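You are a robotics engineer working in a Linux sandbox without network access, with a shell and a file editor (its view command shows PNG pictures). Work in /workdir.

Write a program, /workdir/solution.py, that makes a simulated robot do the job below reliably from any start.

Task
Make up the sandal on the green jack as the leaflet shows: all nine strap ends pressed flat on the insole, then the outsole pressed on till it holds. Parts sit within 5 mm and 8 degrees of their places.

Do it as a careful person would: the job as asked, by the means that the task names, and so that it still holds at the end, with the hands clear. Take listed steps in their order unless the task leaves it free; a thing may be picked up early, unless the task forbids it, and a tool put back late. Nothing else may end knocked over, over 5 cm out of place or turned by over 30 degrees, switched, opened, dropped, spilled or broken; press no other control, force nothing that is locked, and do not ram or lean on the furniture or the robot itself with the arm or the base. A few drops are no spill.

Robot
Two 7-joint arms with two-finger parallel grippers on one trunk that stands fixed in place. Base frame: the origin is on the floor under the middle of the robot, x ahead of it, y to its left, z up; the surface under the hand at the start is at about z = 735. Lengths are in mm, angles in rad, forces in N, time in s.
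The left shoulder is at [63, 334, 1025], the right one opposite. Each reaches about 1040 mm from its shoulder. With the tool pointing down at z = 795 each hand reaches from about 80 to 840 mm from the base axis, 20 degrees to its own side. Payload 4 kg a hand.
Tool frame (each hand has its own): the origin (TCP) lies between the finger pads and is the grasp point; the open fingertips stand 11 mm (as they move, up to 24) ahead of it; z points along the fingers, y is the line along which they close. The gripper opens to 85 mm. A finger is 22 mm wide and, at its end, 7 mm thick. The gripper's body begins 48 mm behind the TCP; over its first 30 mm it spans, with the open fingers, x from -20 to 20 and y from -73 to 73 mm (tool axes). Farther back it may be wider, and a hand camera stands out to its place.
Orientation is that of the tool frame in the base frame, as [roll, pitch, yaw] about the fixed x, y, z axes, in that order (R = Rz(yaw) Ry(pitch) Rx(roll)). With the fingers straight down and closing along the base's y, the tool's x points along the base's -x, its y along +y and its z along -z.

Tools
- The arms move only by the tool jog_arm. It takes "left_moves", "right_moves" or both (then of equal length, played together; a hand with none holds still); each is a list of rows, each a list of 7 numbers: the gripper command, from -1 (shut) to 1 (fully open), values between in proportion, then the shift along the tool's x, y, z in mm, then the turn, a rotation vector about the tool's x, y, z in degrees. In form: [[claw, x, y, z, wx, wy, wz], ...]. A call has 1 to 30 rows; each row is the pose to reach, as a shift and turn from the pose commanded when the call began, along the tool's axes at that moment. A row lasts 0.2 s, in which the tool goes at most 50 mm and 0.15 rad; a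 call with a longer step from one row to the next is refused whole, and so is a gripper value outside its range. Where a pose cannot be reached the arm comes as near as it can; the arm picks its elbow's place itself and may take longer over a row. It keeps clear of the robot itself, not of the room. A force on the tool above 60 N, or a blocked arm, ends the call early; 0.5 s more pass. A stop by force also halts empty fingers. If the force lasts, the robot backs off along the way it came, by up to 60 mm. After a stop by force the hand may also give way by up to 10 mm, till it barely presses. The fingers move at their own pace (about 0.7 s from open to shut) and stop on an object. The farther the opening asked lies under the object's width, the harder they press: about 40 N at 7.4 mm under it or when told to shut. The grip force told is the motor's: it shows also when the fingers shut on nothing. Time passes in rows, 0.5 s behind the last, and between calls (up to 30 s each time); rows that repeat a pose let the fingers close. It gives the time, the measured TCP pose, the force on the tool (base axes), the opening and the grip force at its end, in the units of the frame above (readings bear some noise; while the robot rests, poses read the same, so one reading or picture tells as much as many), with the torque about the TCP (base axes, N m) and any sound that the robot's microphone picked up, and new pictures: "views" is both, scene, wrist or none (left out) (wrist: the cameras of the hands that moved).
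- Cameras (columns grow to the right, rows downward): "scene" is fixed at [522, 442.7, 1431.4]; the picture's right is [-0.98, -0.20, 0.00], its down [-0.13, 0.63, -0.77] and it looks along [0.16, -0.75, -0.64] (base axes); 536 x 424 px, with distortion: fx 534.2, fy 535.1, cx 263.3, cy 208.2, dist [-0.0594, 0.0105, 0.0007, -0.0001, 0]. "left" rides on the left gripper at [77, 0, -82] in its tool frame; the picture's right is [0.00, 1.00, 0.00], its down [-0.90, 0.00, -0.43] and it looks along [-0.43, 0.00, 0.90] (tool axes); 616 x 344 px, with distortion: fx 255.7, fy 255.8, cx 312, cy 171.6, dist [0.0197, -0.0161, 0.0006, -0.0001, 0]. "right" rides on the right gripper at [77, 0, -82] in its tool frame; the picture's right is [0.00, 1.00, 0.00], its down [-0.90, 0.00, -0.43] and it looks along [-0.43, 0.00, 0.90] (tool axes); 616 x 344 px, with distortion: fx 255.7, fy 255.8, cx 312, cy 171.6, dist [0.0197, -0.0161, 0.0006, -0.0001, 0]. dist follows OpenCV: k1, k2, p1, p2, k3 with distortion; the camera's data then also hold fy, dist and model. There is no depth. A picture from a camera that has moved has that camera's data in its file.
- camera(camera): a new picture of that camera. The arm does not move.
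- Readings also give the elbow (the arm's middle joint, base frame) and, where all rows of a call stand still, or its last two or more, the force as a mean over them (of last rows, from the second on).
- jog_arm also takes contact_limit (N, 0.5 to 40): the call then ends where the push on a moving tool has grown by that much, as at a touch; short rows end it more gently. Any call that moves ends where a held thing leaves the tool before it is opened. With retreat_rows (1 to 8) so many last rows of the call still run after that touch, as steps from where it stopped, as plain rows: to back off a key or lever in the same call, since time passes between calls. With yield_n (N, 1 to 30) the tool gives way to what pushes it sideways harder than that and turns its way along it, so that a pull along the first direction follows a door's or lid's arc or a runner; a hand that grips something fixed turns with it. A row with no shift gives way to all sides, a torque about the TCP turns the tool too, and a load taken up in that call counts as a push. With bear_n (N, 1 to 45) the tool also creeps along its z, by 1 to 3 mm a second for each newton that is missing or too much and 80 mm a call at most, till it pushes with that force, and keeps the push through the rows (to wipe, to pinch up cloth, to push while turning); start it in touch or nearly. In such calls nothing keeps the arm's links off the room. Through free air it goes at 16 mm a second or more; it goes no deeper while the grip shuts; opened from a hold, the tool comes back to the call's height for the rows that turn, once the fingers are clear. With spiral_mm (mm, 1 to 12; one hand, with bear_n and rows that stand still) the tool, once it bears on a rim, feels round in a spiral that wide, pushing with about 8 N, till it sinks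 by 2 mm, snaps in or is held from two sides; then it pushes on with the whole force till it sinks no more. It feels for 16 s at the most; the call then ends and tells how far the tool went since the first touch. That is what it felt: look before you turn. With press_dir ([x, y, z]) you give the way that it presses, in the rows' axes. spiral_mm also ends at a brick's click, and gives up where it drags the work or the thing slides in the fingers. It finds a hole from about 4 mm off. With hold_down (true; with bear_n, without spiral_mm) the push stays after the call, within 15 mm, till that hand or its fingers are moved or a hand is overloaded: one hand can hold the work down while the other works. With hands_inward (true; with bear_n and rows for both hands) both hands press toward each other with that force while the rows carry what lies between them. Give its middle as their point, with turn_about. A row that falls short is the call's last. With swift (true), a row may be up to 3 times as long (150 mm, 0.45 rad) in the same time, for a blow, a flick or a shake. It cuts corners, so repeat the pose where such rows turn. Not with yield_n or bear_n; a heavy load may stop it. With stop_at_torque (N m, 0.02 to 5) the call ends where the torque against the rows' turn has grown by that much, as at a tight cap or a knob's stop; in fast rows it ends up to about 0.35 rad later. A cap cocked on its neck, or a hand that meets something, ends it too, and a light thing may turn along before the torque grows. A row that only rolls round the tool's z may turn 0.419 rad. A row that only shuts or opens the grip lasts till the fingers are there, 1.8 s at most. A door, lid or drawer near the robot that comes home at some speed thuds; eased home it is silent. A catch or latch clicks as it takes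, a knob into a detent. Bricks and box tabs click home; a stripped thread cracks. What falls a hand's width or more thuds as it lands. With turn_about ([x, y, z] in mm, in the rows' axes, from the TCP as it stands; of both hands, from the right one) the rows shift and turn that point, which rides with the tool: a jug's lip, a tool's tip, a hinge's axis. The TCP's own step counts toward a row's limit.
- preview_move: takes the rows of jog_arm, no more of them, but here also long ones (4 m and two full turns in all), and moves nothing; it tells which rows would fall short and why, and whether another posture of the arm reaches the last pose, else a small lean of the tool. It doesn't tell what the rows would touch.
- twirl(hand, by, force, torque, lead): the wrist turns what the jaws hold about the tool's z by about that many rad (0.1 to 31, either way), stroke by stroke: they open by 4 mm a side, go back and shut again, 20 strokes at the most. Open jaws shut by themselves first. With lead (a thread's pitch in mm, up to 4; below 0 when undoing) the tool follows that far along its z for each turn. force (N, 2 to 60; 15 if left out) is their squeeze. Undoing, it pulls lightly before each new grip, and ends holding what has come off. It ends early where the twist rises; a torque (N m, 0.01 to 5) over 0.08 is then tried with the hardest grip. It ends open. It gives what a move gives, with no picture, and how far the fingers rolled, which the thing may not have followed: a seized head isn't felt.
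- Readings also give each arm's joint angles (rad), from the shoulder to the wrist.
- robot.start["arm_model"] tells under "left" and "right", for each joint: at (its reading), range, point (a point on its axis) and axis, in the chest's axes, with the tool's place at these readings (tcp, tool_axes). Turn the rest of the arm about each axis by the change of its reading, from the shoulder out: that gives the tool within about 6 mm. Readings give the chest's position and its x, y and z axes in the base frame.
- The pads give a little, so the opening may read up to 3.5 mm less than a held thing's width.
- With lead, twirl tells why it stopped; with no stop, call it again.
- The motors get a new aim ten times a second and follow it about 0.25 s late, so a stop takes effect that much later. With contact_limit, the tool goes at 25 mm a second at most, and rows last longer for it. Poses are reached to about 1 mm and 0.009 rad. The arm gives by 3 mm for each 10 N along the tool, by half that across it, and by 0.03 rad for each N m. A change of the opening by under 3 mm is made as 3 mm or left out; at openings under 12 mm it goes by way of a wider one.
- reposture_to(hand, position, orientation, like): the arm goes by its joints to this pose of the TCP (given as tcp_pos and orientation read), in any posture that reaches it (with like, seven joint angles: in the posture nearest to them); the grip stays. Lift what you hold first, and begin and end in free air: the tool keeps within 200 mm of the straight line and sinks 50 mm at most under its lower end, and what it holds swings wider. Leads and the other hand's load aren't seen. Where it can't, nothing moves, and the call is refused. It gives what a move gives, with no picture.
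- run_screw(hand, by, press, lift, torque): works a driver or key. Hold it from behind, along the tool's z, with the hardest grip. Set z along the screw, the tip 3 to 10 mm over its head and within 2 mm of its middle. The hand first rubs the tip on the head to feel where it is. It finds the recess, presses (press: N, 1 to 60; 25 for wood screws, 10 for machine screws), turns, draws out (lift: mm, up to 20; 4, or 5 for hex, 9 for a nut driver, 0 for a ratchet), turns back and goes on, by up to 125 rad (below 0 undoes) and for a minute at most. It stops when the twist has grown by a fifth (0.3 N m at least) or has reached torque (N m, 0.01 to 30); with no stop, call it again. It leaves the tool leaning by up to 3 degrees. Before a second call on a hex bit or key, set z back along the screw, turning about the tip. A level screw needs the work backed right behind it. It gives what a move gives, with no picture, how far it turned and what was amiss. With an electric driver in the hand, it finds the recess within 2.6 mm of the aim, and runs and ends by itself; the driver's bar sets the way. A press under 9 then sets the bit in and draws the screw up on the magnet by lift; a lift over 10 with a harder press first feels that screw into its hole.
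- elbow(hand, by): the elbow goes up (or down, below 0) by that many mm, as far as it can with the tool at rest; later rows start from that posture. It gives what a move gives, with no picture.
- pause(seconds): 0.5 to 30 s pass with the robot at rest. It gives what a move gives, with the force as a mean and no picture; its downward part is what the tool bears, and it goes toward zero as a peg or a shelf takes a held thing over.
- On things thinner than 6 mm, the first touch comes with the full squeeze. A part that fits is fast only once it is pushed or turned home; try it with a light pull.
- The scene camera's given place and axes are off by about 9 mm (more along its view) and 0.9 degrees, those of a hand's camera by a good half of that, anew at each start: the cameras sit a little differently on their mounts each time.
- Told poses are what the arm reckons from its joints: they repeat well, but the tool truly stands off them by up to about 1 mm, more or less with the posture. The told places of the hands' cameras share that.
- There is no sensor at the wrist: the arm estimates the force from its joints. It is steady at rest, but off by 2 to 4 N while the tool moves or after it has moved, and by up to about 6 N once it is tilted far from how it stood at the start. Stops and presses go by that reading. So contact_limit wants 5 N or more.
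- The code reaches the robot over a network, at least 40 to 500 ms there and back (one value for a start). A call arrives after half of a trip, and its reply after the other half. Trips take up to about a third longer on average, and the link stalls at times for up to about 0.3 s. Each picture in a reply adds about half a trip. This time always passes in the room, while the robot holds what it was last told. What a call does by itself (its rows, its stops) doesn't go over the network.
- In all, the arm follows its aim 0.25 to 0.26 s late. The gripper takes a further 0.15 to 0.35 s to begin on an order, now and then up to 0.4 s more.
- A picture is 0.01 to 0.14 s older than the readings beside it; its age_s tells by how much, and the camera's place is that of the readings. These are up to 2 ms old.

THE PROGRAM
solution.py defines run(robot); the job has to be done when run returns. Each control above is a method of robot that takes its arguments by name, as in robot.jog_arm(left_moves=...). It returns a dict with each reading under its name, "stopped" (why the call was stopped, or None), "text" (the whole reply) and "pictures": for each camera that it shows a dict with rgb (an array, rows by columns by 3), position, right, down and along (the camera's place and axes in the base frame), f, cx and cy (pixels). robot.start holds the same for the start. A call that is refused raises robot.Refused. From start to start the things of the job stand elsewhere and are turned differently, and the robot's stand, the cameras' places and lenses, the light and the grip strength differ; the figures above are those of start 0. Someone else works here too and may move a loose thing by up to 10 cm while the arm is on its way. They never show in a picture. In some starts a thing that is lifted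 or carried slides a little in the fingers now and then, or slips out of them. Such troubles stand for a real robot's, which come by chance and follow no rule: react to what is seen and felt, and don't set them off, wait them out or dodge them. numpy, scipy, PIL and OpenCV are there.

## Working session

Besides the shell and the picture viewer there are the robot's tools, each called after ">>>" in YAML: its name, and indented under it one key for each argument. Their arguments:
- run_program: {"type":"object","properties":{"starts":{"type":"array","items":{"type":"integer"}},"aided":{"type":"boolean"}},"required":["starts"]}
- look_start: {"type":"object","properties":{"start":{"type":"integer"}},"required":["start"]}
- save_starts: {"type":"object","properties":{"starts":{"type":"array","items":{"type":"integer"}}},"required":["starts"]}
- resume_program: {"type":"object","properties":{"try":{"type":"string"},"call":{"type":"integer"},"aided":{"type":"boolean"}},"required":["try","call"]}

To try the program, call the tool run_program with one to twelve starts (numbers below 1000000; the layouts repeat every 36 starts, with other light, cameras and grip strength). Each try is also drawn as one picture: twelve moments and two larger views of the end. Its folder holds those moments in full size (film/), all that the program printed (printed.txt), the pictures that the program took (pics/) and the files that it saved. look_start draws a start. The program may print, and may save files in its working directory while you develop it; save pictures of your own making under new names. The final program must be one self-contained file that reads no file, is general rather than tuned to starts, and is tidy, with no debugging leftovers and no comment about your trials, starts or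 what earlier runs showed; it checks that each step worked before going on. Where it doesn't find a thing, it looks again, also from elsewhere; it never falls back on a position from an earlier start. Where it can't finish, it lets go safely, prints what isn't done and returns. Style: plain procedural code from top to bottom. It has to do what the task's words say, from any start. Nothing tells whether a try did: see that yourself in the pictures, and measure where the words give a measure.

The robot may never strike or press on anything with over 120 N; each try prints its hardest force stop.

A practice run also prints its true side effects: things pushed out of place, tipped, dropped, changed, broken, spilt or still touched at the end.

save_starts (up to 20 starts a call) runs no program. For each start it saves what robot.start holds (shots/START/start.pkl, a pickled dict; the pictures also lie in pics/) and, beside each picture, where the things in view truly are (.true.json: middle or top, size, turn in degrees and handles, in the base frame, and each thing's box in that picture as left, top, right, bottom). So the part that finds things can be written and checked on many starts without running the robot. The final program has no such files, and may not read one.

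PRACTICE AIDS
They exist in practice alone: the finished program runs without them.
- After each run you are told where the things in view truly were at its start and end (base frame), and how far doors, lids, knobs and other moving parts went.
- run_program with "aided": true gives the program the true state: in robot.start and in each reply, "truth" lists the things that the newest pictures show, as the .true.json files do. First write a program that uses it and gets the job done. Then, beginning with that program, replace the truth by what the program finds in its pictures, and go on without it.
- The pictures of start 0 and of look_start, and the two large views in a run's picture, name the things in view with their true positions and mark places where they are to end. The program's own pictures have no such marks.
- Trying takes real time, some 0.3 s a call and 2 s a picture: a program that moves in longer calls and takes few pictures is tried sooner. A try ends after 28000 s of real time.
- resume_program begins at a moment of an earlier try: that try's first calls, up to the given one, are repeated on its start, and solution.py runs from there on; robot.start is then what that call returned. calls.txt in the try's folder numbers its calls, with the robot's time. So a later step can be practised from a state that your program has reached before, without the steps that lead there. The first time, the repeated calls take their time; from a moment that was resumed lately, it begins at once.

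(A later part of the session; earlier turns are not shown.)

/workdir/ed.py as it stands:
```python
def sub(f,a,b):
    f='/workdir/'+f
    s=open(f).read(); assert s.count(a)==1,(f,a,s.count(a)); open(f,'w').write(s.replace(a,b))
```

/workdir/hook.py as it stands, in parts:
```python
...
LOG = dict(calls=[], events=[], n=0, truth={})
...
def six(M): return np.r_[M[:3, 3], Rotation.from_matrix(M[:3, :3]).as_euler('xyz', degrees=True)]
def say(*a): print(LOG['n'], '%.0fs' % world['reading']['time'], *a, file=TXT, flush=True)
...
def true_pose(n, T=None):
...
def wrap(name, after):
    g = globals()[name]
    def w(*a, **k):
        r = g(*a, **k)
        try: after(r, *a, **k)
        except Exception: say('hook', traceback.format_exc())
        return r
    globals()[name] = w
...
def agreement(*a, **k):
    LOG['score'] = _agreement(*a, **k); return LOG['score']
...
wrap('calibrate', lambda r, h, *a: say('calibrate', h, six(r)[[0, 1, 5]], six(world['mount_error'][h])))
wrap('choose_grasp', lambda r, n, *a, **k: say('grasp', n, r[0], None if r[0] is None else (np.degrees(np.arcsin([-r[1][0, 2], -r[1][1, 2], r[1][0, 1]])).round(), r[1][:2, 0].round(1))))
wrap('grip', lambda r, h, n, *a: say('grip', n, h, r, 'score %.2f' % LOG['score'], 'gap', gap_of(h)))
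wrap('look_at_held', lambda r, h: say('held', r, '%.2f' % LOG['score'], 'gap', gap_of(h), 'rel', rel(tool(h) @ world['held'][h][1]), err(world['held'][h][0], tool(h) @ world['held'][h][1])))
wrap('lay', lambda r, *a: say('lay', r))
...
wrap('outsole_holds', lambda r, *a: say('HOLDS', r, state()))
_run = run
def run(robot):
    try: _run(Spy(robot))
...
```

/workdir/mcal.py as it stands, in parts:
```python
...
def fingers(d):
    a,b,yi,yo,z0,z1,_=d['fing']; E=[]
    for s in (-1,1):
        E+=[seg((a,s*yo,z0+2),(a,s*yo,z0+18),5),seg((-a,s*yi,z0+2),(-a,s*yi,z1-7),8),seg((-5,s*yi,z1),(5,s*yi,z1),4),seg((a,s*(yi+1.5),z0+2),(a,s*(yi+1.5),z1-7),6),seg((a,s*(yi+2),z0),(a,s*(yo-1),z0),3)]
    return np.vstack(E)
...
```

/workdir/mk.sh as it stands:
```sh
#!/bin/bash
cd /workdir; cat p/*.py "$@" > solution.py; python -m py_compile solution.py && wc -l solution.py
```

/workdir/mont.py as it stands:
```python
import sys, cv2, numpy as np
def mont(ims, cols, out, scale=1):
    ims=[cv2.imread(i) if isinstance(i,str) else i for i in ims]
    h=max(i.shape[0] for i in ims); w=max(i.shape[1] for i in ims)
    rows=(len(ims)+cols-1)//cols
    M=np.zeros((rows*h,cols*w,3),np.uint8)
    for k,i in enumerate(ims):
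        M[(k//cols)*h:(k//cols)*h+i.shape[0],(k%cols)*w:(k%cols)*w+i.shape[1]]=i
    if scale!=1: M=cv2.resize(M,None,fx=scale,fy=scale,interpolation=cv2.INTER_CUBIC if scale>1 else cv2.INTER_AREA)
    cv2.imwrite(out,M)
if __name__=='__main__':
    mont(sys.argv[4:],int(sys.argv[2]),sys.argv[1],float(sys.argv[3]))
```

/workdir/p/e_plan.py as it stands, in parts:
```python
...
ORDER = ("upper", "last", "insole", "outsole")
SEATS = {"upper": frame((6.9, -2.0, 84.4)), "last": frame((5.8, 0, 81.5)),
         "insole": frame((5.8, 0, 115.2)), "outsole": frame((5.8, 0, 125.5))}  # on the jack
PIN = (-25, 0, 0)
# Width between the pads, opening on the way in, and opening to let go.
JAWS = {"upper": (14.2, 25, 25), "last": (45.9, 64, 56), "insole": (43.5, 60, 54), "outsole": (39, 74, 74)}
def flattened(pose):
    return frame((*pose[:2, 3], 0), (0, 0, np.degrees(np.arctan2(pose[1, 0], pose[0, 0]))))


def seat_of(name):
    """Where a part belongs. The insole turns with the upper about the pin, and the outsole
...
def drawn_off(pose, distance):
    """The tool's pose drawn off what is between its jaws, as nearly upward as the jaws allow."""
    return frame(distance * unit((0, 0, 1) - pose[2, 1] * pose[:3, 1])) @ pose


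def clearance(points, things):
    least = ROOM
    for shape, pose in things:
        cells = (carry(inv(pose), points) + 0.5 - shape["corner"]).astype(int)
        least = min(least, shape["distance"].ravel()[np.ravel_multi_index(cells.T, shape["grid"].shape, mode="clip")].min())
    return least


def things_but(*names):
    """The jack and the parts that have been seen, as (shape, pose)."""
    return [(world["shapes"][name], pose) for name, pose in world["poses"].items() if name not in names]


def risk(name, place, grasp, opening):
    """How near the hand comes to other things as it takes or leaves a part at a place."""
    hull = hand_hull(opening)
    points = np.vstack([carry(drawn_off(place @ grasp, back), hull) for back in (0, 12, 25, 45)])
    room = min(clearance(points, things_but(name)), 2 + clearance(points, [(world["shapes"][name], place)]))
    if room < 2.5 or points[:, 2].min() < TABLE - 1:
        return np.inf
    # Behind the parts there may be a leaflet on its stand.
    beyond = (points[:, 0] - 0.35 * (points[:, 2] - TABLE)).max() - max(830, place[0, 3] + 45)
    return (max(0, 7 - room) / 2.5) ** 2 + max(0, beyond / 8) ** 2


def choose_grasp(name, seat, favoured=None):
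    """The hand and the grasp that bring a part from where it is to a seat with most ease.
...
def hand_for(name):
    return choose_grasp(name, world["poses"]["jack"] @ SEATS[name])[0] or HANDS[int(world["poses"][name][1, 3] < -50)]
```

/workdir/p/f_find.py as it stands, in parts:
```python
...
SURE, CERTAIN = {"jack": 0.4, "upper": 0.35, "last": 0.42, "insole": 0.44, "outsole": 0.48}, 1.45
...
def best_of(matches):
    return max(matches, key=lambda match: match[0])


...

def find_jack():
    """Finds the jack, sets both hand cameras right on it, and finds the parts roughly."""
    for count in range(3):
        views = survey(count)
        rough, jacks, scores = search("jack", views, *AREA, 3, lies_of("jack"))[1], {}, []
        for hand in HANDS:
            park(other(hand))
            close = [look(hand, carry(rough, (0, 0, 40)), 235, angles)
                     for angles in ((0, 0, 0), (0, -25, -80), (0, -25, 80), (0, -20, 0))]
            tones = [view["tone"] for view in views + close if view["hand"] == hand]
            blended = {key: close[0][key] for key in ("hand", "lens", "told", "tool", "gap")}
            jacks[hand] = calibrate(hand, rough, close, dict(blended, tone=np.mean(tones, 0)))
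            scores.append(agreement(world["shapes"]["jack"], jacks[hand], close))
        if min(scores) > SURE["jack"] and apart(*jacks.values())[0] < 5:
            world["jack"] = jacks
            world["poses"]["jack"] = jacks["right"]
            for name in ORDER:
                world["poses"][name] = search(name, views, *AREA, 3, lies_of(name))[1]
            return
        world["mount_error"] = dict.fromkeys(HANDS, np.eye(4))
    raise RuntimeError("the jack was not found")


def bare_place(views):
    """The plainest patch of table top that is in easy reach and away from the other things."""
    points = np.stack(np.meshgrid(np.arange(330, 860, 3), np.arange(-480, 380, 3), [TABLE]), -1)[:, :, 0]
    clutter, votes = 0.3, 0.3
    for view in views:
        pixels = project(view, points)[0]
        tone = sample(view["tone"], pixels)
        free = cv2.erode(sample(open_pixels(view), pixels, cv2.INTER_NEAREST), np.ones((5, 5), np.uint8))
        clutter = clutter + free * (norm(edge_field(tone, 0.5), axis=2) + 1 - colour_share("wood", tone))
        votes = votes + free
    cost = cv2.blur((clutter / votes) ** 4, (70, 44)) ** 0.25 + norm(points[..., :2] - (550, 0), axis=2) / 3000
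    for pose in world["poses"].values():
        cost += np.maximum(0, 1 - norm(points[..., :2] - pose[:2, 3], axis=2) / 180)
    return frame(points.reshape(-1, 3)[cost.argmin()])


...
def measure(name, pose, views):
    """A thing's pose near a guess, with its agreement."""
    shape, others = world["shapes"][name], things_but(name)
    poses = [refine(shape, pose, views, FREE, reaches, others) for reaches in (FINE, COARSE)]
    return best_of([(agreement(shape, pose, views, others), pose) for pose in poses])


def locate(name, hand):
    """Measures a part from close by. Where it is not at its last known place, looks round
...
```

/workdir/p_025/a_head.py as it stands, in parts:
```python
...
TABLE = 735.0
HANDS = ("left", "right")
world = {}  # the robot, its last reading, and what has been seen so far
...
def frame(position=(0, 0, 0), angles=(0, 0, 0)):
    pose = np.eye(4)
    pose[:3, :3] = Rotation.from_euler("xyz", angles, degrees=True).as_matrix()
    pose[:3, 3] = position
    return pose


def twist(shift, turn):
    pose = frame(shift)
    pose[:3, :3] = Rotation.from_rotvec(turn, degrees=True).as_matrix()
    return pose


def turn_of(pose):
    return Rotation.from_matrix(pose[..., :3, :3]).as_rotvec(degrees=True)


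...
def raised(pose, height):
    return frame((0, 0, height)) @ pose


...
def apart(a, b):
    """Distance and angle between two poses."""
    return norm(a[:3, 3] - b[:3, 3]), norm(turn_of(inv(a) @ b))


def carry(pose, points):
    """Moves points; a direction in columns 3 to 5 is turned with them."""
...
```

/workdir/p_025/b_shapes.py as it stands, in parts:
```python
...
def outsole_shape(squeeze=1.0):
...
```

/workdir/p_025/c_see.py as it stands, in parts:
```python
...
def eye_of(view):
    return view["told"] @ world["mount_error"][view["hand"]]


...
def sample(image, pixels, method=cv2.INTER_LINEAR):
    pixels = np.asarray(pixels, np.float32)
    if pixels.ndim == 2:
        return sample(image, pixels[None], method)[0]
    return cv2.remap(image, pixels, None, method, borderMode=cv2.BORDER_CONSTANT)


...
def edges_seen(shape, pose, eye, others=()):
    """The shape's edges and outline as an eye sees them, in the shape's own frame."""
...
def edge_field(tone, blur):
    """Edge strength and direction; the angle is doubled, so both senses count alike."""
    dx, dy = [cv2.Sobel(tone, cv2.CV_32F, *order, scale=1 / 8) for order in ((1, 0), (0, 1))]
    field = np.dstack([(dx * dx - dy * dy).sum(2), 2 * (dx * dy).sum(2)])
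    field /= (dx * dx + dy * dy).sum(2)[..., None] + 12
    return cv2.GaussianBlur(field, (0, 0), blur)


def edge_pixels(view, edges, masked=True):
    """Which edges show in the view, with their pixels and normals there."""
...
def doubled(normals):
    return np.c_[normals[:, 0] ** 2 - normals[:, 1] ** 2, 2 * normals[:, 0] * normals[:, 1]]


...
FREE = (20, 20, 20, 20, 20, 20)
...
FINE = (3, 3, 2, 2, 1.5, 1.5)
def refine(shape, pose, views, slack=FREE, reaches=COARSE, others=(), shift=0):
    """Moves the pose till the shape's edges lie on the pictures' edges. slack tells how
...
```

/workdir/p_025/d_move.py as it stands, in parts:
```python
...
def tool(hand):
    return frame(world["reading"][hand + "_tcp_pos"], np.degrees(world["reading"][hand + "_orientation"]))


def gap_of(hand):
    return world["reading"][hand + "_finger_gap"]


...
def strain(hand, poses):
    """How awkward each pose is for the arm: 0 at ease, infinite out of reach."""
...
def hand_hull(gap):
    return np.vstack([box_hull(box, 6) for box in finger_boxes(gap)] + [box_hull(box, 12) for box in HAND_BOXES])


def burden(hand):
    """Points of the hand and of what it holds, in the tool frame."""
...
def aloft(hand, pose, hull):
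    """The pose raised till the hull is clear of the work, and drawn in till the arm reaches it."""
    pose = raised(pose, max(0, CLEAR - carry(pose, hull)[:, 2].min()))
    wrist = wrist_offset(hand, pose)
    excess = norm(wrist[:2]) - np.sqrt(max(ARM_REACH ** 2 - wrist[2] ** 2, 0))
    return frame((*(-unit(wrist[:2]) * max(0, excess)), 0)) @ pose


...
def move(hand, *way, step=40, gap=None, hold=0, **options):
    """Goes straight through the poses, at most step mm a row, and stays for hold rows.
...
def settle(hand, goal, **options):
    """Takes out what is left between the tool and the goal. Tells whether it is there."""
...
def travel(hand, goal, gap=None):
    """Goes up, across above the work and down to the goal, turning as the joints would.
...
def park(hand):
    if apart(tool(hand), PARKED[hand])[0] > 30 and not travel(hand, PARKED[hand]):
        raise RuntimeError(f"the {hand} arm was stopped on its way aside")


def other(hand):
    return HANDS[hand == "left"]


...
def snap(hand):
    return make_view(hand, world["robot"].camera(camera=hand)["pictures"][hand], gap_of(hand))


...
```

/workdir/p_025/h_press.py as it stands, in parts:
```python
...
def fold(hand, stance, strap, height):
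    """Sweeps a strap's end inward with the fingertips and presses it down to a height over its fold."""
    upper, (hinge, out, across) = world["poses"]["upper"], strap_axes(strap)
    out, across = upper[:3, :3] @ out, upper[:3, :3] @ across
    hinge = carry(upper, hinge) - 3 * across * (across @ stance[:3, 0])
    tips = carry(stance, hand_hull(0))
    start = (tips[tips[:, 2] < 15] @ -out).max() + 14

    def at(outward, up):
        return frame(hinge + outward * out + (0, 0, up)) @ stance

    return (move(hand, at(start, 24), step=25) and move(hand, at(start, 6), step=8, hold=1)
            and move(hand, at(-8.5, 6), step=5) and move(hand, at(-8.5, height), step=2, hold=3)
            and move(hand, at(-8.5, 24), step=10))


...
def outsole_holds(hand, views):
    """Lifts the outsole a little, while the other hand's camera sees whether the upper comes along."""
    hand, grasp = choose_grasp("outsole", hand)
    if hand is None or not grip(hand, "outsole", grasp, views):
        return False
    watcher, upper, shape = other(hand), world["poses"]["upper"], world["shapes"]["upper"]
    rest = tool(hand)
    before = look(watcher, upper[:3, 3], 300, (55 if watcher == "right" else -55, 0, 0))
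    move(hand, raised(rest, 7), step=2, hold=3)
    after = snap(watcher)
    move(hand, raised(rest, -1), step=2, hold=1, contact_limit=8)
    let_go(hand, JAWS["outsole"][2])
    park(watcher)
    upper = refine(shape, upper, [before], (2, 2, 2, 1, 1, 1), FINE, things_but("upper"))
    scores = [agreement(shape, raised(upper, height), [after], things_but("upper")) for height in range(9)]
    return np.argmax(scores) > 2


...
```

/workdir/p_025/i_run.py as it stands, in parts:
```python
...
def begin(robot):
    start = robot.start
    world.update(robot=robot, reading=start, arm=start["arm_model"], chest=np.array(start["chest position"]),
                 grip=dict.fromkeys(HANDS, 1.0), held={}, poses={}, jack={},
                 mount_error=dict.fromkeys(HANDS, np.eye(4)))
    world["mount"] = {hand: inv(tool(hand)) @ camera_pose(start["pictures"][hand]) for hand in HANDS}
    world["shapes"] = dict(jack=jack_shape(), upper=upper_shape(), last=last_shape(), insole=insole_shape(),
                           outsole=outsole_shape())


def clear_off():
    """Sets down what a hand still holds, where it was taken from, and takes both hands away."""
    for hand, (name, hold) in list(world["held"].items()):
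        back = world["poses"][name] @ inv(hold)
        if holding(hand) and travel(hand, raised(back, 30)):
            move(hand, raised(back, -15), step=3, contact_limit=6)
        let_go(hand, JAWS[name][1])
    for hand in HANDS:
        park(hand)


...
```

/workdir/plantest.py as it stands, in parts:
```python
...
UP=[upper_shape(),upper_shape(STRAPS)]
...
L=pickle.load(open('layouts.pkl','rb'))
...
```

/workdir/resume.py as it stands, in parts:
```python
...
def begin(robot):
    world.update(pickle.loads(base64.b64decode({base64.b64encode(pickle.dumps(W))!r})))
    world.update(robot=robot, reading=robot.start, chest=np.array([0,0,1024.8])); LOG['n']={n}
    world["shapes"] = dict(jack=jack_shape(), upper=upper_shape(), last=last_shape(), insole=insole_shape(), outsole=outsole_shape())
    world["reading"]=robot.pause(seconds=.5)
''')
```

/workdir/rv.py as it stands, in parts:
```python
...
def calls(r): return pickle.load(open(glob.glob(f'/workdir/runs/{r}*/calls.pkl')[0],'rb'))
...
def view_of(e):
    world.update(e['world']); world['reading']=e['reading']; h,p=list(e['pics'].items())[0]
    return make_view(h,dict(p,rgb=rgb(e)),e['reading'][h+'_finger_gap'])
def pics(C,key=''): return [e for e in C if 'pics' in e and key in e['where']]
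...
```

View /workdir/v/a.png

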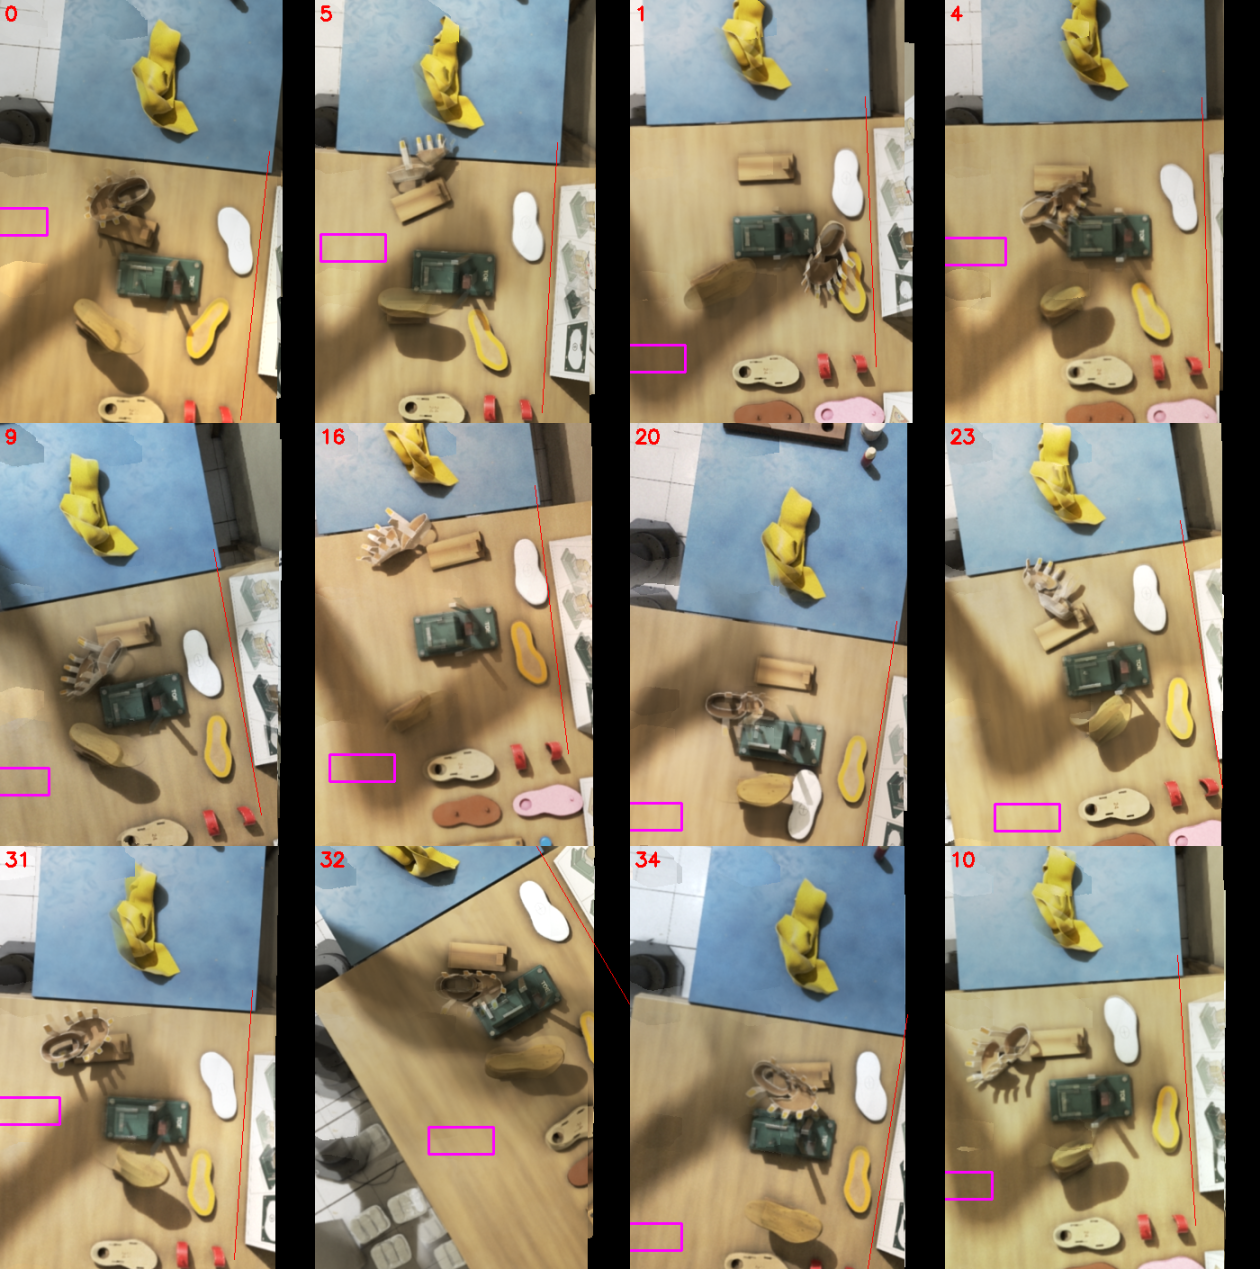

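```bash
cd /workdir && export OMP_NUM_THREADS=1 OPENBLAS_NUM_THREADS=1 && python - <<'E'
from ed import sub
sub('p/f_find.py','''    cost = cv2.blur((clutter / votes) ** 4, (70, 44)) ** 0.25 + norm(points[..., :2] - (550, 0), axis=2) / 3000
''','''    clutter = np.pad((clutter / votes)[2:-2, 2:-2], 2, constant_values=3)
    cost = cv2.blur(clutter ** 4, (70, 44)).clip(0) ** 0.25 + norm(points[..., :2] - (550, 0), axis=2) / 3000
''')
sub('p/f_find.py','np.arange(330, 860, 3)','np.arange(270, 860, 3)')
sub('p/f_find.py','''            world["jack"] = jacks
''','''            world.update(jack=jacks, survey=views)
''')
sub('p/e_plan.py','''    # Behind the parts there may be a leaflet on its stand.
    beyond = (points[:, 0] - 0.35 * (points[:, 2] - TABLE)).max() - max(830, place[0, 3] + 45)
    return (max(0, 7 - room) / 2.5) ** 2 + max(0, beyond / 8) ** 2''','''    beyond = (carry(inv(world["poses"]["jack"]), points) @ (1, 0, -0.3)).max() - LEAFLET
    return (max(0, 7 - room) / 2.5) ** 2 + max(0, beyond / 5) ** 2''')
sub('p/e_plan.py','''PIN = (-25, 0, 0)
''','''PIN, LEAFLET = (-25, 0, 0), 218  # the jack's pin, and how far behind the jack the leaflet leans back
''')
s=open('p/i_run.py').read()
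i,j=s.index('def clear_off'),s.index('def run')
s=s[:i]+'''def clear_off():
    for hand in list(world["held"]):
        put_back(hand)
    for hand in HANDS:
        park(hand)


'''+s[j:]
s=s.replace('''        find_jack()
''','''        find_jack()
        free_insole()
''').replace('''                 mount_error=dict.fromkeys(HANDS, np.eye(4)))''','''                 mount_error=dict.fromkeys(HANDS, np.eye(4)),
                 grasps={name: list(grasps(name)) for name in ORDER}, failed={name: [] for name in ORDER})''')
open('p/i_run.py','w').write(s)
sub('p/h_press.py','choose_grasp("outsole", hand)','choose_grasp("outsole", world["poses"]["outsole"], hand)')
sub('p/h_press.py','''    hinge = carry(upper, hinge) - 3 * across * (across @ stance[:3, 0])
''','''    height -= np.interp(hinge[0], (20, 60), (0, 2))  # the last gives a little toward the toe
    hinge = carry(upper, hinge) - 3 * across * (across @ stance[:3, 0])
''')
sub('hook.py','''None if r[0] is None else (np.degrees(np.arcsin([-r[1][0, 2], -r[1][1, 2], r[1][0, 1]])).round(), r[1][:2, 0].round(1))))''','''None if r[0] is None else desc(r[1])))
def desc(g):
    G = g['taken']; return 'roll %.0f pitch %.0f yaw %.0f flip %d cost %.1f' % (np.degrees(np.arcsin(G[2,1])), np.degrees(np.arctan(G[2,0]/G[2,2])), np.degrees(np.arctan(-G[0,1]/(G[1,1]+1e-9))), G[0,0]<0, g['cost'])
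wrap('put_back', lambda r, *a: say('PUT BACK'))
wrap('stopover', lambda r, *a: say('STOPOVER', six(r)))''')
sub('hook.py','''say('held', r, '%.2f' % LOG['score'],''','''say('held', r, '%.2f' % LOG.get('best', 0),''')
sub('hook.py','''_run = run
''','''wrap('best_of', lambda r, *a: LOG.update(best=r[0]))
_run = run
''')
sub('resume.py','''    world["reading"]=''','''    world.update(grasps={{name: list(grasps(name)) for name in ORDER}}, failed={{name: [] for name in ORDER}})
    world["reading"]=''')
E
cat > p/g_place.py <<'E'
# ---------------------------------------------------------------------------- placing

# How far a part may be off its seat: sideways, in height, and in angle.
FITS = {"upper": (3.0, 2.5, 4.0), "last": (2.5, 2.0, 3.5), "insole": (1.5, 2.5, 3.0), "outsole": (1.5, 3.0, 3.0)}
# How freely one picture may correct the way a part sits in the hand.
IN_HAND = {"upper": FREE, "last": (8, 1, 1, 0.3, 2, 1), "insole": (8, 1, 1, 1, 2, 2), "outsole": (8, 2, 0.5, 0.1, 2, 3)}


def seated(name, allowance):
    error = inv(seat_of(name)) @ world["poses"][name]
    return all(np.array([norm(error[:2, 3]), abs(error[2, 3]), norm(turn_of(error))]) < np.multiply(FITS[name], allowance))


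def let_go(hand, opening):
    world["held"].pop(hand, None)
    move(hand, gap=opening, hold=4)
    move(hand, drawn_off(tool(hand), 45), step=12)


def holding(hand):
    return gap_of(hand) > 0.5 * JAWS[world["held"][hand][0]][0]


def grip(hand, name, grasp, views):
    """Shuts the hand on a part, if it is still seen in its place. Tells whether it is held."""
    shape, pose = world["shapes"][name], world["poses"][name]
    park(other(hand))
    if not travel(hand, drawn_off(pose @ grasp["taken"], 45), gap=grasp["opening"]):
        return False
    view = snap(hand)
    pose = refine(shape, pose, views + [view], (3, 3, 2, 2, 2, 3), FINE, things_but(name))
    if agreement(shape, pose, [view], things_but(name)) < 0.55 * SURE[name]:
        return False
    goal = pose @ grasp["taken"]
    settle(hand, drawn_off(goal, 30))
    for _ in range(2):
        if move(hand, goal, step=5, hold=1, contact_limit=7):
            break
    if apart(tool(hand), goal)[0] < 4:
        if not move(hand, gap=0, hold=5):
            move(hand, hold=3)
        world["held"][hand] = name, inv(grasp["held"]) @ grasp["taken"] @ inv(tool(hand)) @ pose
        if holding(hand) and gap_of(hand) < (64 if name == "outsole" else JAWS[name][0] + 5):
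            return True
    let_go(hand, grasp["opening"])
    return False


def slips(shape, pose, view, others):
    """The poses that suit the view best, of those into which a held part may have slid or swung."""
    pads = view["tool"] @ frame((0, 0, 15))
    edges = edges_seen(shape, pose, eye_of(view)[:3, 3], others)
    edges, field, found = edges[::1 + len(edges) // 150], edge_field(view["tone"], 2.5), []
    for x, z, swing, yaw in product(range(-16, 17, 4), (0, 5, 10), range(-30, 31, 5), range(-16, 17, 4)):
        slip = twist((x, 0, z), (0, swing, 0)) @ twist((0, 0, 0), yaw * pose[:3, 2] @ pads[:3, :3])
        guess = pads @ slip @ inv(pads) @ pose
        _, pixels, normals = edge_pixels(view, carry(guess, edges))
        if len(pixels):
            score = (sample(field, pixels) * doubled(normals)).sum() / (len(pixels) + 30)
            found.append((score * (1 - norm((x, z, swing, yaw)) / 150), guess))
    return [guess for _, guess in sorted(found, key=lambda match: -match[0])[:12]]


def look_at_held(hand):
    """Measures how the part sits between the fingers. Tells whether it was seen there."""
    name, hold = world["held"][hand]
    if not holding(hand):
        return False
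    shape = outsole_shape(min(1, gap_of(hand) / 60)) if name == "outsole" else world["shapes"][name]
    view, others = snap(hand), things_but(name)

    def match(guess):
        pose = refine(shape, guess, [view], IN_HAND[name], (8, 8, 6, 4, 3, 2, 2, 1.5), others)
        return agreement(shape, pose, [view], others), pose

    score, pose = match(tool(hand) @ hold)
    guesses = slips(shape, tool(hand) @ hold, view, others) if score < 1.2 * SURE[name] else []
    score, pose = best_of([(score + 0.05, pose), *map(match, guesses)])
    if score > 0.7 * SURE[name]:
        world["held"][hand] = name, inv(tool(hand)) @ pose
    return score > 0.7 * SURE[name]


def lay(hand, seat):
    """Lifts the held part, sets it down on a seat and lets go. Tells whether it got there."""
    name = world["held"][hand][0]

    def over(height):
        return raised(seat, height) @ inv(world["held"][hand][1])

    if not (move(hand, raised(tool(hand), 30), step=8) and travel(hand, aloft(hand, over(35), burden(hand)))
            and look_at_held(hand)):
        return False
    for attempt in range(3):
        if tool(hand)[2, 3] > over(65)[2, 3]:
            move(hand, over(65), step=25)
        move(hand, over(35), step=10, hold=1, contact_limit=8)
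        if not look_at_held(hand):
            return False
        settle(hand, over(32), contact_limit=8)
        move(hand, over(8), step=5, contact_limit=6 + 2 * attempt)
        if apart(tool(hand), over(8))[0] < 3:
            move(hand, over(-4), step=2, contact_limit=5)
        elif name == "last" and attempt:
            move(hand, hold=10, bear_n=10, spiral_mm=4, press_dir=(-tool(hand)[2, :3]).tolist())
        if tool(hand)[2, 3] < over(4.5)[2, 3]:
            world["poses"][name] = seat
            let_go(hand, JAWS[name][2])
            return True
        move(hand, raised(tool(hand), 30), step=10)
    return False


def put_back(hand):
    """Sets what the hand still holds down where it was taken from."""
    name, hold = world["held"][hand]
    move(hand, hold=4)
    back = world["poses"][name] @ inv(hold)
    if holding(hand) and travel(hand, raised(back, 30)):
        move(hand, raised(back, -10), step=3, contact_limit=6)
    let_go(hand, JAWS[name][1])


def slide(hand, seat):
    """Slides the held sole onto its seat without lifting it, and lets go."""
    name = world["held"][hand][0]
    look_at_held(hand)
    pose = tool(hand) @ world["held"][hand][1]
    goal = pose @ flattened(inv(pose) @ seat) @ inv(world["held"][hand][1])
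    move(hand, goal, step=1.5, hold=2, contact_limit=12)
    settle(hand, goal, contact_limit=8)
    world["poses"][name] = tool(hand) @ world["held"][hand][1]
    let_go(hand, JAWS[name][2])


def stopover(name):
    """A seat on the bare table to which a hand can bring a sole, to take it anew there."""
    spot = raised(bare_place(world["survey"]), -1 - world["shapes"][name]["hull"][:, 2].min())
    for yaw in (0, -45, 45, -90, 90, -135, 135, 180):
        seat = spot @ frame(angles=(0, 0, yaw))
        if name.endswith("sole") and choose_grasp(name, seat)[0]:
            return seat
    raise RuntimeError(f"the {name} lies where no hand can take it")


def bring(name, seat, views):
    """Takes a part to a seat, if the hand that has just seen it is the best for that. Returns the best hand."""
    hand, grasp = choose_grasp(name, seat, views[0]["hand"])
    if hand is None:
        return bring(name, stopover(name), views)
    if hand != views[0]["hand"]:
        return hand
    error = inv(seat) @ world["poses"][name]
    if not grip(hand, name, grasp, views):
        world["failed"][name].append(grasp["taken"])
    elif name.endswith("sole") and norm(error[:3, 3]) < 15 and abs(error[2, 3]) < 3 and norm(turn_of(error)[:2]) < 3.5:
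        slide(hand, seat)
    elif not lay(hand, seat):
        put_back(hand)
    return hand


def place(name, hand, allowance=1.0):
    """Brings a part to its seat, and again till it is seen to sit there. Returns the hand that did it."""
    for attempt in range(9):
        views = locate(name, hand)
        if seated(name, allowance + attempt / 10):
            if name == "last":
                world["poses"]["upper"] = measure("upper", world["poses"]["upper"], views)[1]
            return views[0]["hand"]
        hand = bring(name, seat_of(name), views)
    raise RuntimeError(f"the {name} does not sit on its seat")


def insole_barred():
    """Whether the upper and the last, once on the jack, would bar the hands' way to the insole."""
    now = world["poses"]
    world["poses"] = dict(now, upper=seat_of("upper"), last=seat_of("last"))
    hand = choose_grasp("insole", now["jack"] @ SEATS["insole"])[0]
    world["poses"] = now
    return hand is None


def free_insole():
    """Lays the insole within easy reach first, where it could not be taken later."""
    hand = hand_for("insole")
    for _ in range(4):
        if insole_barred():
            views = locate("insole", hand)
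            if insole_barred():
                hand = bring("insole", stopover("insole"), views)
                continue
        return


E
cat > t1.py <<'E'
from rv import *
ims=[]
for r in ('025_start0','025_start4','025_start34','025_start9'):
    C=calls(r); e=[e for e in pics(C,'bond') if 'held' in e['where']][0]
    v=view_of(e); h=v['hand']; snap=lambda h:v
    t=time.time(); ok=look_at_held(h); t=time.time()-t
    P=v['tool']@world['held'][h][1]; sh=outsole_shape(v['gap']/60); print(r,ok,agreement(sh,P,[v],things_but('outsole')),six(inv(true_pose(e['truth'],'outsole'))@P),e['truth']['filled outsole']['tilt'],t)
rng=np.random.default_rng(0)
for r in ('025_start0','025_start4','025_start34'):
  for e in pics(calls(r),'held')[:6:2]:
    for k in range(3):
        v=view_of(e); h=v['hand']; snap=lambda h:v; world['held']=dict(e['world']['held']); n,H=world['held'][h]
        d=[rng.uniform(-10,10),rng.uniform(0,6),rng.uniform(-18,18)]
        world['held'][h]=n,frame((0,0,15))@inv(twist((d[0],0,d[1]),(0,d[2],0)))@frame((0,0,-15))@H
        t=time.time(); ok=look_at_held(h); t=time.time()-t
        P=v['tool']@world['held'][h][1]; print(n,np.array(d),ok,'%.2f'%agreement(world['shapes'][n],P,[v],things_but(n)),six(inv(true_pose(e['truth'],n))@P),'%.1f'%t)
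E
python t1.py
```

```text
Traceback (most recent call last):
  File "/workdir/t1.py", line 6, in <module>
    t=time.time(); ok=look_at_held(h); t=time.time()-t
                      ~~~~~~~~~~~~^^^
  File "/workdir/p/g_place.py", line 70, in look_at_held
    view, others = snap(hand), things_but(name)
                   ~~~~^^^^^^
  File "/workdir/p/d_move.py", line 160, in snap
    return make_view(hand, world["robot"].camera(camera=hand)["pictures"][hand], gap_of(hand))
                           ~~~~~^^^^^^^^^
KeyError: 'robot'
```

```bash
cd /workdir && export OMP_NUM_THREADS=1 OPENBLAS_NUM_THREADS=1 && sed -i '1s/.*/exec(open("rv.py").read())/' t1.py && python t1.py
```

```text
025_start0 True 0.3207650987919919 [-1.8  0.3  4.8  0.2  2.5 -0.1] 1 0.6839690208435059
025_start4 True 0.3767758104877339 [-0.4 -0.1  3.9  0.3  2.4 -0.2] 3 0.6920170783996582
025_start34 True 0.5218402163505331 [ 1.5 -0.1  3.5 -0.2  4.2  1.8] 1 0.6981277465820312
025_start9 True 0.6772561843989556 [-0.3  0.1  0.6  0.3 -0.2 -1. ] 1 0.07611441612243652
upper [  2.7   1.6 -16.5] True 0.46 [ 0.3  0.5 -0.6 -0.1  0.6 -0. ] 1.1
upper [-9.7  4.9 14.9] True 0.46 [ 0.3  0.6 -1.   0.   1.   0. ] 1.1
upper [2.1 4.4 1.6] True 0.39 [ 0.1 -0.4  0.6  0.   0.  -0.4] 0.1
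last [  8.7   4.9 -17.9] True 0.45 [-0.9 -1.8 -2.1 -0.2 -0.8 -0.5] 0.7
last [7.1 0.2 8.3] True 0.46 [-1.  -1.8 -2.2 -0.2 -0.7 -0.4] 0.7
last [-6.5  5.2  1.5] True 0.45 [-1.  -1.8 -2.1 -0.2 -0.9 -0.5] 0.7
insole [ -4.    2.5 -17. ] True 0.34 [-0.7 -1.6 -2.  -0.5  0.8 -0. ] 0.7
insole [-7.5  4.   5.3] True 0.33 [-0.6 -1.6 -1.9 -0.4  0.8 -0. ] 0.0
insole [ 2.3  2.3 17.9] True 0.34 [-0.7 -1.6 -2.  -0.4  0.8 -0. ] 0.7
upper [9.6 4.1 5.4] True 0.40 [-1.2 -1.5 -0.2 -0.4  0.6 -0.4] 1.1
upper [  3.8   2.3 -13.1] True 0.40 [-1.2 -1.5 -0.3 -0.3  0.5 -0.4] 1.1
upper [ 4.4  3.2 -6.8] True 0.40 [-1.2 -1.5 -0.3 -0.4  0.6 -0.4] 1.1
last [-0.3  5.3 15.6] True 0.48 [ 0.4 -1.3 -1.4 -0.2 -1.2  1. ] 0.7
last [-2.8  3.4 -6.4] True 0.48 [ 0.5 -1.3 -1.3 -0.1 -1.2  0.9] 0.7
last [ 1.9  2.  -3.9] True 0.45 [-0.4 -1.4 -2.3 -0.1 -0.9  0.8] 0.7
insole [7.8 1.4 4.4] True 0.33 [-0.  -1.2 -1.   0.4 -0.2 -0.3] 0.7
insole [-8.3  5.  10.3] True 0.33 [-0.2 -1.2 -1.4  0.3  0.1 -0.3] 0.0
insole [ -5.2   5.3 -15.9] True 0.34 [ 0.2 -1.2 -0.7  0.5 -0.1 -0.2] 0.7
upper [-3.3  0.9 -1.8] True 0.35 [1.1 0.8 0.6 0.1 0.2 0.1] 0.1
upper [  5.9   1.4 -16.1] True 0.37 [1.1 0.7 0.4 0.  0.3 0.1] 1.1
upper [ -1.9   1.2 -14.7] True 0.38 [ 1.1  0.7  0.3 -0.   0.3  0.1] 1.1
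last [1.6 1.8 6.2] True 0.37 [ 1.  -0.3 -0.2 -0.1 -4.8  0.4] 0.7
last [-6.   5.7 -4.9] True 0.36 [ 0.9 -0.3 -0.1 -0.1 -4.9  0.4] 0.7
last [-7.9  3.8 15.4] True 0.42 [ 1.2 -0.7 -1.1  0.  -3.3 -0.1] 0.7
insole [-1.2  5.7 -0. ] True 0.37 [ 0.4 -0.4 -2.4  0.9  0.6  0.2] 0.7
insole [-1.5  3.7 17.8] True 0.38 [ 0.3 -0.4 -2.4  0.9  0.6  0.2] 0.7
insole [9.  2.8 9.3] True 0.38 [ 0.  -0.4 -2.7  0.8  0.6  0.2] 0.6
```

```bash
cd /workdir && export OMP_NUM_THREADS=1 OPENBLAS_NUM_THREADS=1 && cat > t2.py <<'E'
from rv import *
C=calls('025_start0')
E=pics(C)
print(E[0]['reply'].keys()); print(E[0]['reply']['text'][:600]); print({k:v for k,v in list(E[0]['pics'].values())[0].items() if k!='rgb'})
np.set_printoptions(precision=2)
for e in E[18:45]:
    v=view_of(e); print(e['n'],e['where'][-30:],six(inv(tool(v['hand']))@v['tool']), list(e['pics'].values())[0].get('age_s'))
E
python t2.py
```

```text
dict_keys(['stopped', 'text', 'taken'])
taken
{'position': array([ 490.4, -400. , 1114.4]), 'right': array([-0., -1.,  0.]), 'down': array([-1. ,  0. ,  0.1]), 'along': array([-0.1, -0. , -1. ]), 'f': 255.7, 'cx': 312.0, 'cy': 171.6, 'fy': 255.8, 'dist': array([ 0., -0.,  0., -0.,  0.]), 'model': 'radial', 'age_s': 0.041}
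45 find_jack/look/snap [-0.23  0.27  0.27 -0.21 -0.07  0.02] 0.048
47 find_jack/look/snap [-0.11  0.44  0.69 -0.27  0.2  -0.  ] 0.021
49 e/locate/close_views/look/snap [ 0.23  0.47  0.52 -0.32  0.12 -0.02] 0.03
51 e/locate/close_views/look/snap [ 0.15  0.66  0.7  -0.25  0.09  0.02] 0.03
53 e/locate/close_views/look/snap [ 0.2   0.55  0.48 -0.26  0.2  -0.04] 0.035
55 place/grip/snap [ 0.2   0.06  0.42 -0.1   0.21  0.06] 0.021
65 place/lay/look_at_held/snap [-0.14  0.35  0.22 -0.1  -0.03 -0.  ] 0.022
68 place/lay/look_at_held/snap [-0.15  0.48  0.05 -0.26 -0.04  0.02] 0.043
76 e/locate/close_views/look/snap [ 0.42  0.6   0.67 -0.25  0.13  0.04] 0.046
78 e/locate/close_views/look/snap [ 0.07  0.73  0.52 -0.24  0.14  0.08] 0.03
80 e/locate/close_views/look/snap [ 0.22  0.59  0.56 -0.28  0.17  0.01] 0.037
82 e/locate/close_views/look/snap [-0.09  0.73  0.62 -0.25  0.11  0.07] 0.021
84 e/locate/close_views/look/snap [-0.08  0.74  0.44 -0.22  0.12  0.03] 0.031
86 e/locate/close_views/look/snap [ 0.3   0.61  0.09 -0.29  0.13  0.02] 0.036
88 place/grip/snap [ 0.18  0.3   0.64 -0.16  0.22  0.04] 0.046
97 place/lay/look_at_held/snap [-0.11  0.42  0.45 -0.19  0.15  0.03] 0.042
100 place/lay/look_at_held/snap [ 0.47  0.43  0.23 -0.26  0.21 -0.  ] 0.027
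110 e/locate/close_views/look/snap [-0.09  0.52  0.4  -0.22  0.05  0.06] 0.025
112 e/locate/close_views/look/snap [ 0.13  0.56  0.86 -0.26  0.09 -0.02] 0.025
114 e/locate/close_views/look/snap [ 0.19  0.59  0.61 -0.27  0.16  0.01] 0.026
116 e/locate/close_views/look/snap [ 0.41  0.7   0.47 -0.24  0.16  0.07] 0.048
118 e/locate/close_views/look/snap [ 0.39  0.43  0.72 -0.33  0.12 -0.02] 0.024
120 e/locate/close_views/look/snap [ 0.33  0.47  0.8  -0.3   0.16 -0.01] 0.021
122 place/grip/snap [ 0.02 -0.1   0.63 -0.04  0.18  0.06] 0.025
131 place/lay/look_at_held/snap [ 0.17  0.5   0.54 -0.26  0.14  0.06] 0.039
133 place/lay/look_at_held/snap [ 0.13  0.29  0.3  -0.29  0.22  0.1 ] 0.039
142 e/locate/close_views/look/snap [ 0.22  0.44  0.64 -0.27  0.04  0.03] 0.044
```

```bash
cd /workdir && export OMP_NUM_THREADS=1 OPENBLAS_NUM_THREADS=1 && python - <<'E'
from ed import sub
sub('p/g_place.py','''def slips(shape, pose, view, others):
    """The poses that suit the view best, of those into which a held part may have slid or swung."""
    pads = view["tool"] @ frame((0, 0, 15))
''','''def slips(shape, pose, view, others):
    """The poses that suit the view best, of those into which a held part may have slid or swung."""
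    pads, across, up = carry(view["tool"], (0, 0, 15)), view["tool"][:3, 1], pose[:3, 2]
    sinks = (0, 5, 10) if np.ptp(shape["hull"][:, 2]) > 30 else [0]
''')
sub('p/g_place.py','''    for x, z, swing, yaw in product(range(-16, 17, 4), (0, 5, 10), range(-30, 31, 5), range(-16, 17, 4)):
        slip = twist((x, 0, z), (0, swing, 0)) @ twist((0, 0, 0), yaw * pose[:3, 2] @ pads[:3, :3])
        guess = pads @ slip @ inv(pads) @ pose
''','''    for along, sink, swing, yaw in product(range(-15, 16, 3), sinks, range(-28, 29, 4), range(-21, 22, 3)):
        shift = along * np.cross(across, up) - sink * up
        guess = twist(pads + shift, swing * across + yaw * up) @ frame(-pads) @ pose
''')
sub('p/g_place.py','norm((x, z, swing, yaw))','norm((along, sink, swing, yaw))')
E
sed -i "s/P=v\['tool'\]@/P=tool(h)@/g; s/for k in range(3)/for k in range(1)/; s/rng.uniform(0,6)/rng.uniform(0,6)*(n!='insole')/" t1.py; python t1.py
```

```text
025_start0 True 0.49318537415541014 [-5.1  0.4  1.9 -0.8 -3.7  1.1] 1 0.6546275615692139
025_start4 True 0.5092301583365273 [-0.9  0.3  1.5  0.   0.7  0. ] 3 0.6311755180358887
025_start34 True 0.554697043142849 [-0.5  0.2  0.8 -0.2  0.7  1.1] 1 0.6385636329650879
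025_start9 True 0.6986420715104114 [-0.4 -0.   0.4  0.3 -0.2 -0.9] 1 0.07493233680725098
upper [  2.7   1.6 -16.5] True 0.51 [-0.2  0.6 -0.7  0.   1.   0.1] 1.9
last [-9.7  4.9 14.9] True 0.56 [-0.7 -1.2 -1.7  0.  -0.6 -0.4] 1.4
insole [2.1 0.  1.6] True 0.67 [-0.7 -1.  -1.4 -0.2  0.8 -0. ] 0.0
upper [  8.7   4.9 -17.9] True 0.56 [-0.9 -0.9 -0.4  0.2  0.4 -0. ] 1.9
last [7.1 0.2 8.3] True 0.53 [ 0.  -0.9 -1.5 -0.  -1.   1.1] 1.5
insole [-6.5  0.   1.5] True 0.62 [-0.1 -0.7 -1.5  0.7 -0.1 -0.3] 0.0
upper [ -4.    2.5 -17. ] True 0.48 [ 0.3  0.5 -0.7 -0.4  0.9  0.2] 1.9
last [-7.5  4.   5.3] True 0.54 [ 1.2 -0.4 -1.2  0.1 -2.2 -0.3] 0.0
insole [ 2.3  0.  17.9] True 0.69 [-0.2  0.1 -2.3  0.9  0.7  0.2] 0.6
```

```bash
cd /workdir && export OMP_NUM_THREADS=1 OPENBLAS_NUM_THREADS=1 && python plantest.py 0 4 23 31 34 && cat > t2.py <<'E'
exec(open('plantest.py').read().split("if __name__")[0])
world['poses']=dict(L[32])
for yaw in (0,-45,45,-90):
    S=frame((625,-255,737),(0,0,yaw)); h,g=choose_grasp('insole',S); print(yaw,h,h and (desc(g),risk('insole',L[32]['insole'],g['taken'],g['opening'])))
E
python t2.py; ./mk.sh hook.py
```

```text
grasps 0.7581400871276855
0 insole [ 759. -328. -123.] right ('roll 0 pitch 10 yaw -0 flip 0 cost 0.6', array([0., 0.]), 'risk 0.0 t 0.6')
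0 outsole [ 824. -131.  102.] right ('roll 3 pitch -30 yaw -30 flip 0 cost 9.1', array([0.1, 0. ]), 'risk 0.0 t 0.5')
4 insole [ 753. -289.  -68.] right ('roll 0 pitch 0 yaw -0 flip 0 cost 0.2', array([0., 0.]), 'risk 0.0 t 0.9')
4 outsole [821. -36. 105.] right ('roll 3 pitch -30 yaw -30 flip 0 cost 9.1', array([2.2, 0. ]), 'risk 2.6 t 0.5')
23 insole [ 816. -235.  -88.] right ('roll -6 pitch 20 yaw -6 flip 0 cost 5.7', array([0.7, 0. ]), 'risk 0.0 t 0.6')
23 outsole [749.  11. -81.] left ('roll -0 pitch -30 yaw -0 flip 0 cost 0.6', array([0., 0.]), 'risk 0.0 t 0.6')
31 insole [ 747. -349.  -91.] right ('roll 0 pitch 0 yaw -0 flip 0 cost 0.2', array([0., 0.]), 'risk 0.0 t 0.8')
31 outsole [ 788. -130.  104.] right ('roll 3 pitch -30 yaw -18 flip 0 cost 4.3', array([0.2, 0. ]), 'risk 0.2 t 0.6')
34 insole [ 804. -341.  -95.] right ('roll -6 pitch 10 yaw -0 flip 0 cost 4.6', array([0.3, 0. ]), 'risk 0.0 t 0.6')
34 outsole [ 830. -133.  -85.] left ('roll -0 pitch -50 yaw 18 flip 0 cost 5.2', array([0.1, 0. ]), 'risk 0.0 t 0.5')
0 None None
-45 None None
45 None None
-90 None None
1435 solution.py
```

```bash
cd /workdir && export OMP_NUM_THREADS=1 OPENBLAS_NUM_THREADS=1 && cat > t2.py <<'E'
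exec(open('plantest.py').read().split("if __name__")[0])
world['poses']=dict(L[32]); P=L[32]['insole']; W=world['grasps']['insole']
st=strain('left',[P@g['taken'] for g in W])
J=L[32]['jack']
for g,s in zip(W,st):
    if s<5 and g['taken'][0,0]>0:
        pts=np.vstack([carry(drawn_off(P@g['taken'],b),hand_hull(g['opening'])) for b in (0,12,25,45)])
        c=clearance(pts,things_but('insole'))
        if c>1: print(desc(g),'%.1f'%s,c,clearance(pts,[(UP[0],J@SEATS['upper'])]),clearance(pts,[(world['shapes']['insole'],P)]),risk('insole',P,g['taken'],g['opening']),[ (risk('insole',S,g['held'],54),strain('left',[S@g['held']])) for S in [frame((625,-255,737),(0,0,-45))]])
E
python t2.py | cut -c1-200
```

```text
roll 6 pitch -40 yaw 24 flip 0 cost 10.2 3.0 5.3851647 0.0 10.816654 0.41723087 [(inf, array([0.]))]
roll 3 pitch -40 yaw 24 flip 0 cost 7.2 1.6 5.0 0.0 11.18034 0.64000005 [(inf, array([0.]))]
roll -0 pitch -40 yaw 18 flip 0 cost 4.1 2.6 4.0 0.0 11.74734 1.44 [(inf, array([0.]))]
roll -0 pitch -40 yaw 24 flip 0 cost 6.2 0.7 2.0 0.0 11.224972 inf [(inf, array([0.]))]
roll -3 pitch -40 yaw 18 flip 0 cost 5.1 1.2 4.0 0.0 11.090536 1.44 [(inf, array([0.]))]
roll -6 pitch -40 yaw 18 flip 0 cost 8.1 0.4 2.0 0.0 10.246951 inf [(inf, array([0.]))]
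```

```bash
cd /workdir && python - <<'E'
from ed import sub
sub('p/g_place.py','''-1 - world["shapes"][name]["hull"][:, 2].min())''','''2 - world["shapes"][name]["hull"][:, 2].min())''')
E
./mk.sh hook.py; cat > lg.sh <<'E'
#!/bin/bash
# short log: only the unusual
for d in /workdir/runs/$1_start*; do echo "== $(basename $d) $(cat $d/printed.txt | tail -1 | cut -c1-120)"; python3 - $d <<'P'
import sys,re
L=open(sys.argv[1]+'/log.txt').read().split('\n')
out=[]
for l in L:
    w=l.split()
    if len(w)<3: continue
    k=w[2]
    if k=='grip': out.append(f"{w[0]}:{w[3][0]}{w[4][0]}{'+' if w[5]=='True' else '-FAIL'}")
    elif k=='held':
        if w[3]!='True' or float(w[4])<.45: out.append(f"held{w[3][0]}{w[4]}")
    elif k=='lay' and w[3]=='False': out.append('LAYFAIL')
    elif k in('slid','PUT','STOPOVER','WRONG','REFUSED','hook'): out.append(k)
    elif k=='fold': out.append(f'f{w[3]}@{w[4]}')
    elif k=='HOLDS': out.append('HOLDS'+w[3])
    elif k=='measure' and float(w[4])<.3: out.append(f'{w[0]}:low-{w[3][0]}')
    elif 'stop:' in l and 'force on the tool changed' not in l and 'stop:  sound' not in l: out.append(f"{w[0]}:STOP({l.split('): ')[1][:24] if '): ' in l else l})")
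    elif k=='END': out.append(re.sub(r'\s+',' ',re.sub(r'\[(0\.2|None|, )*\]','',l.split('cpu')[0])))
print(' '.join(out))
P
done
E
chmod +x lg.sh
```

```text
1435 solution.py
```

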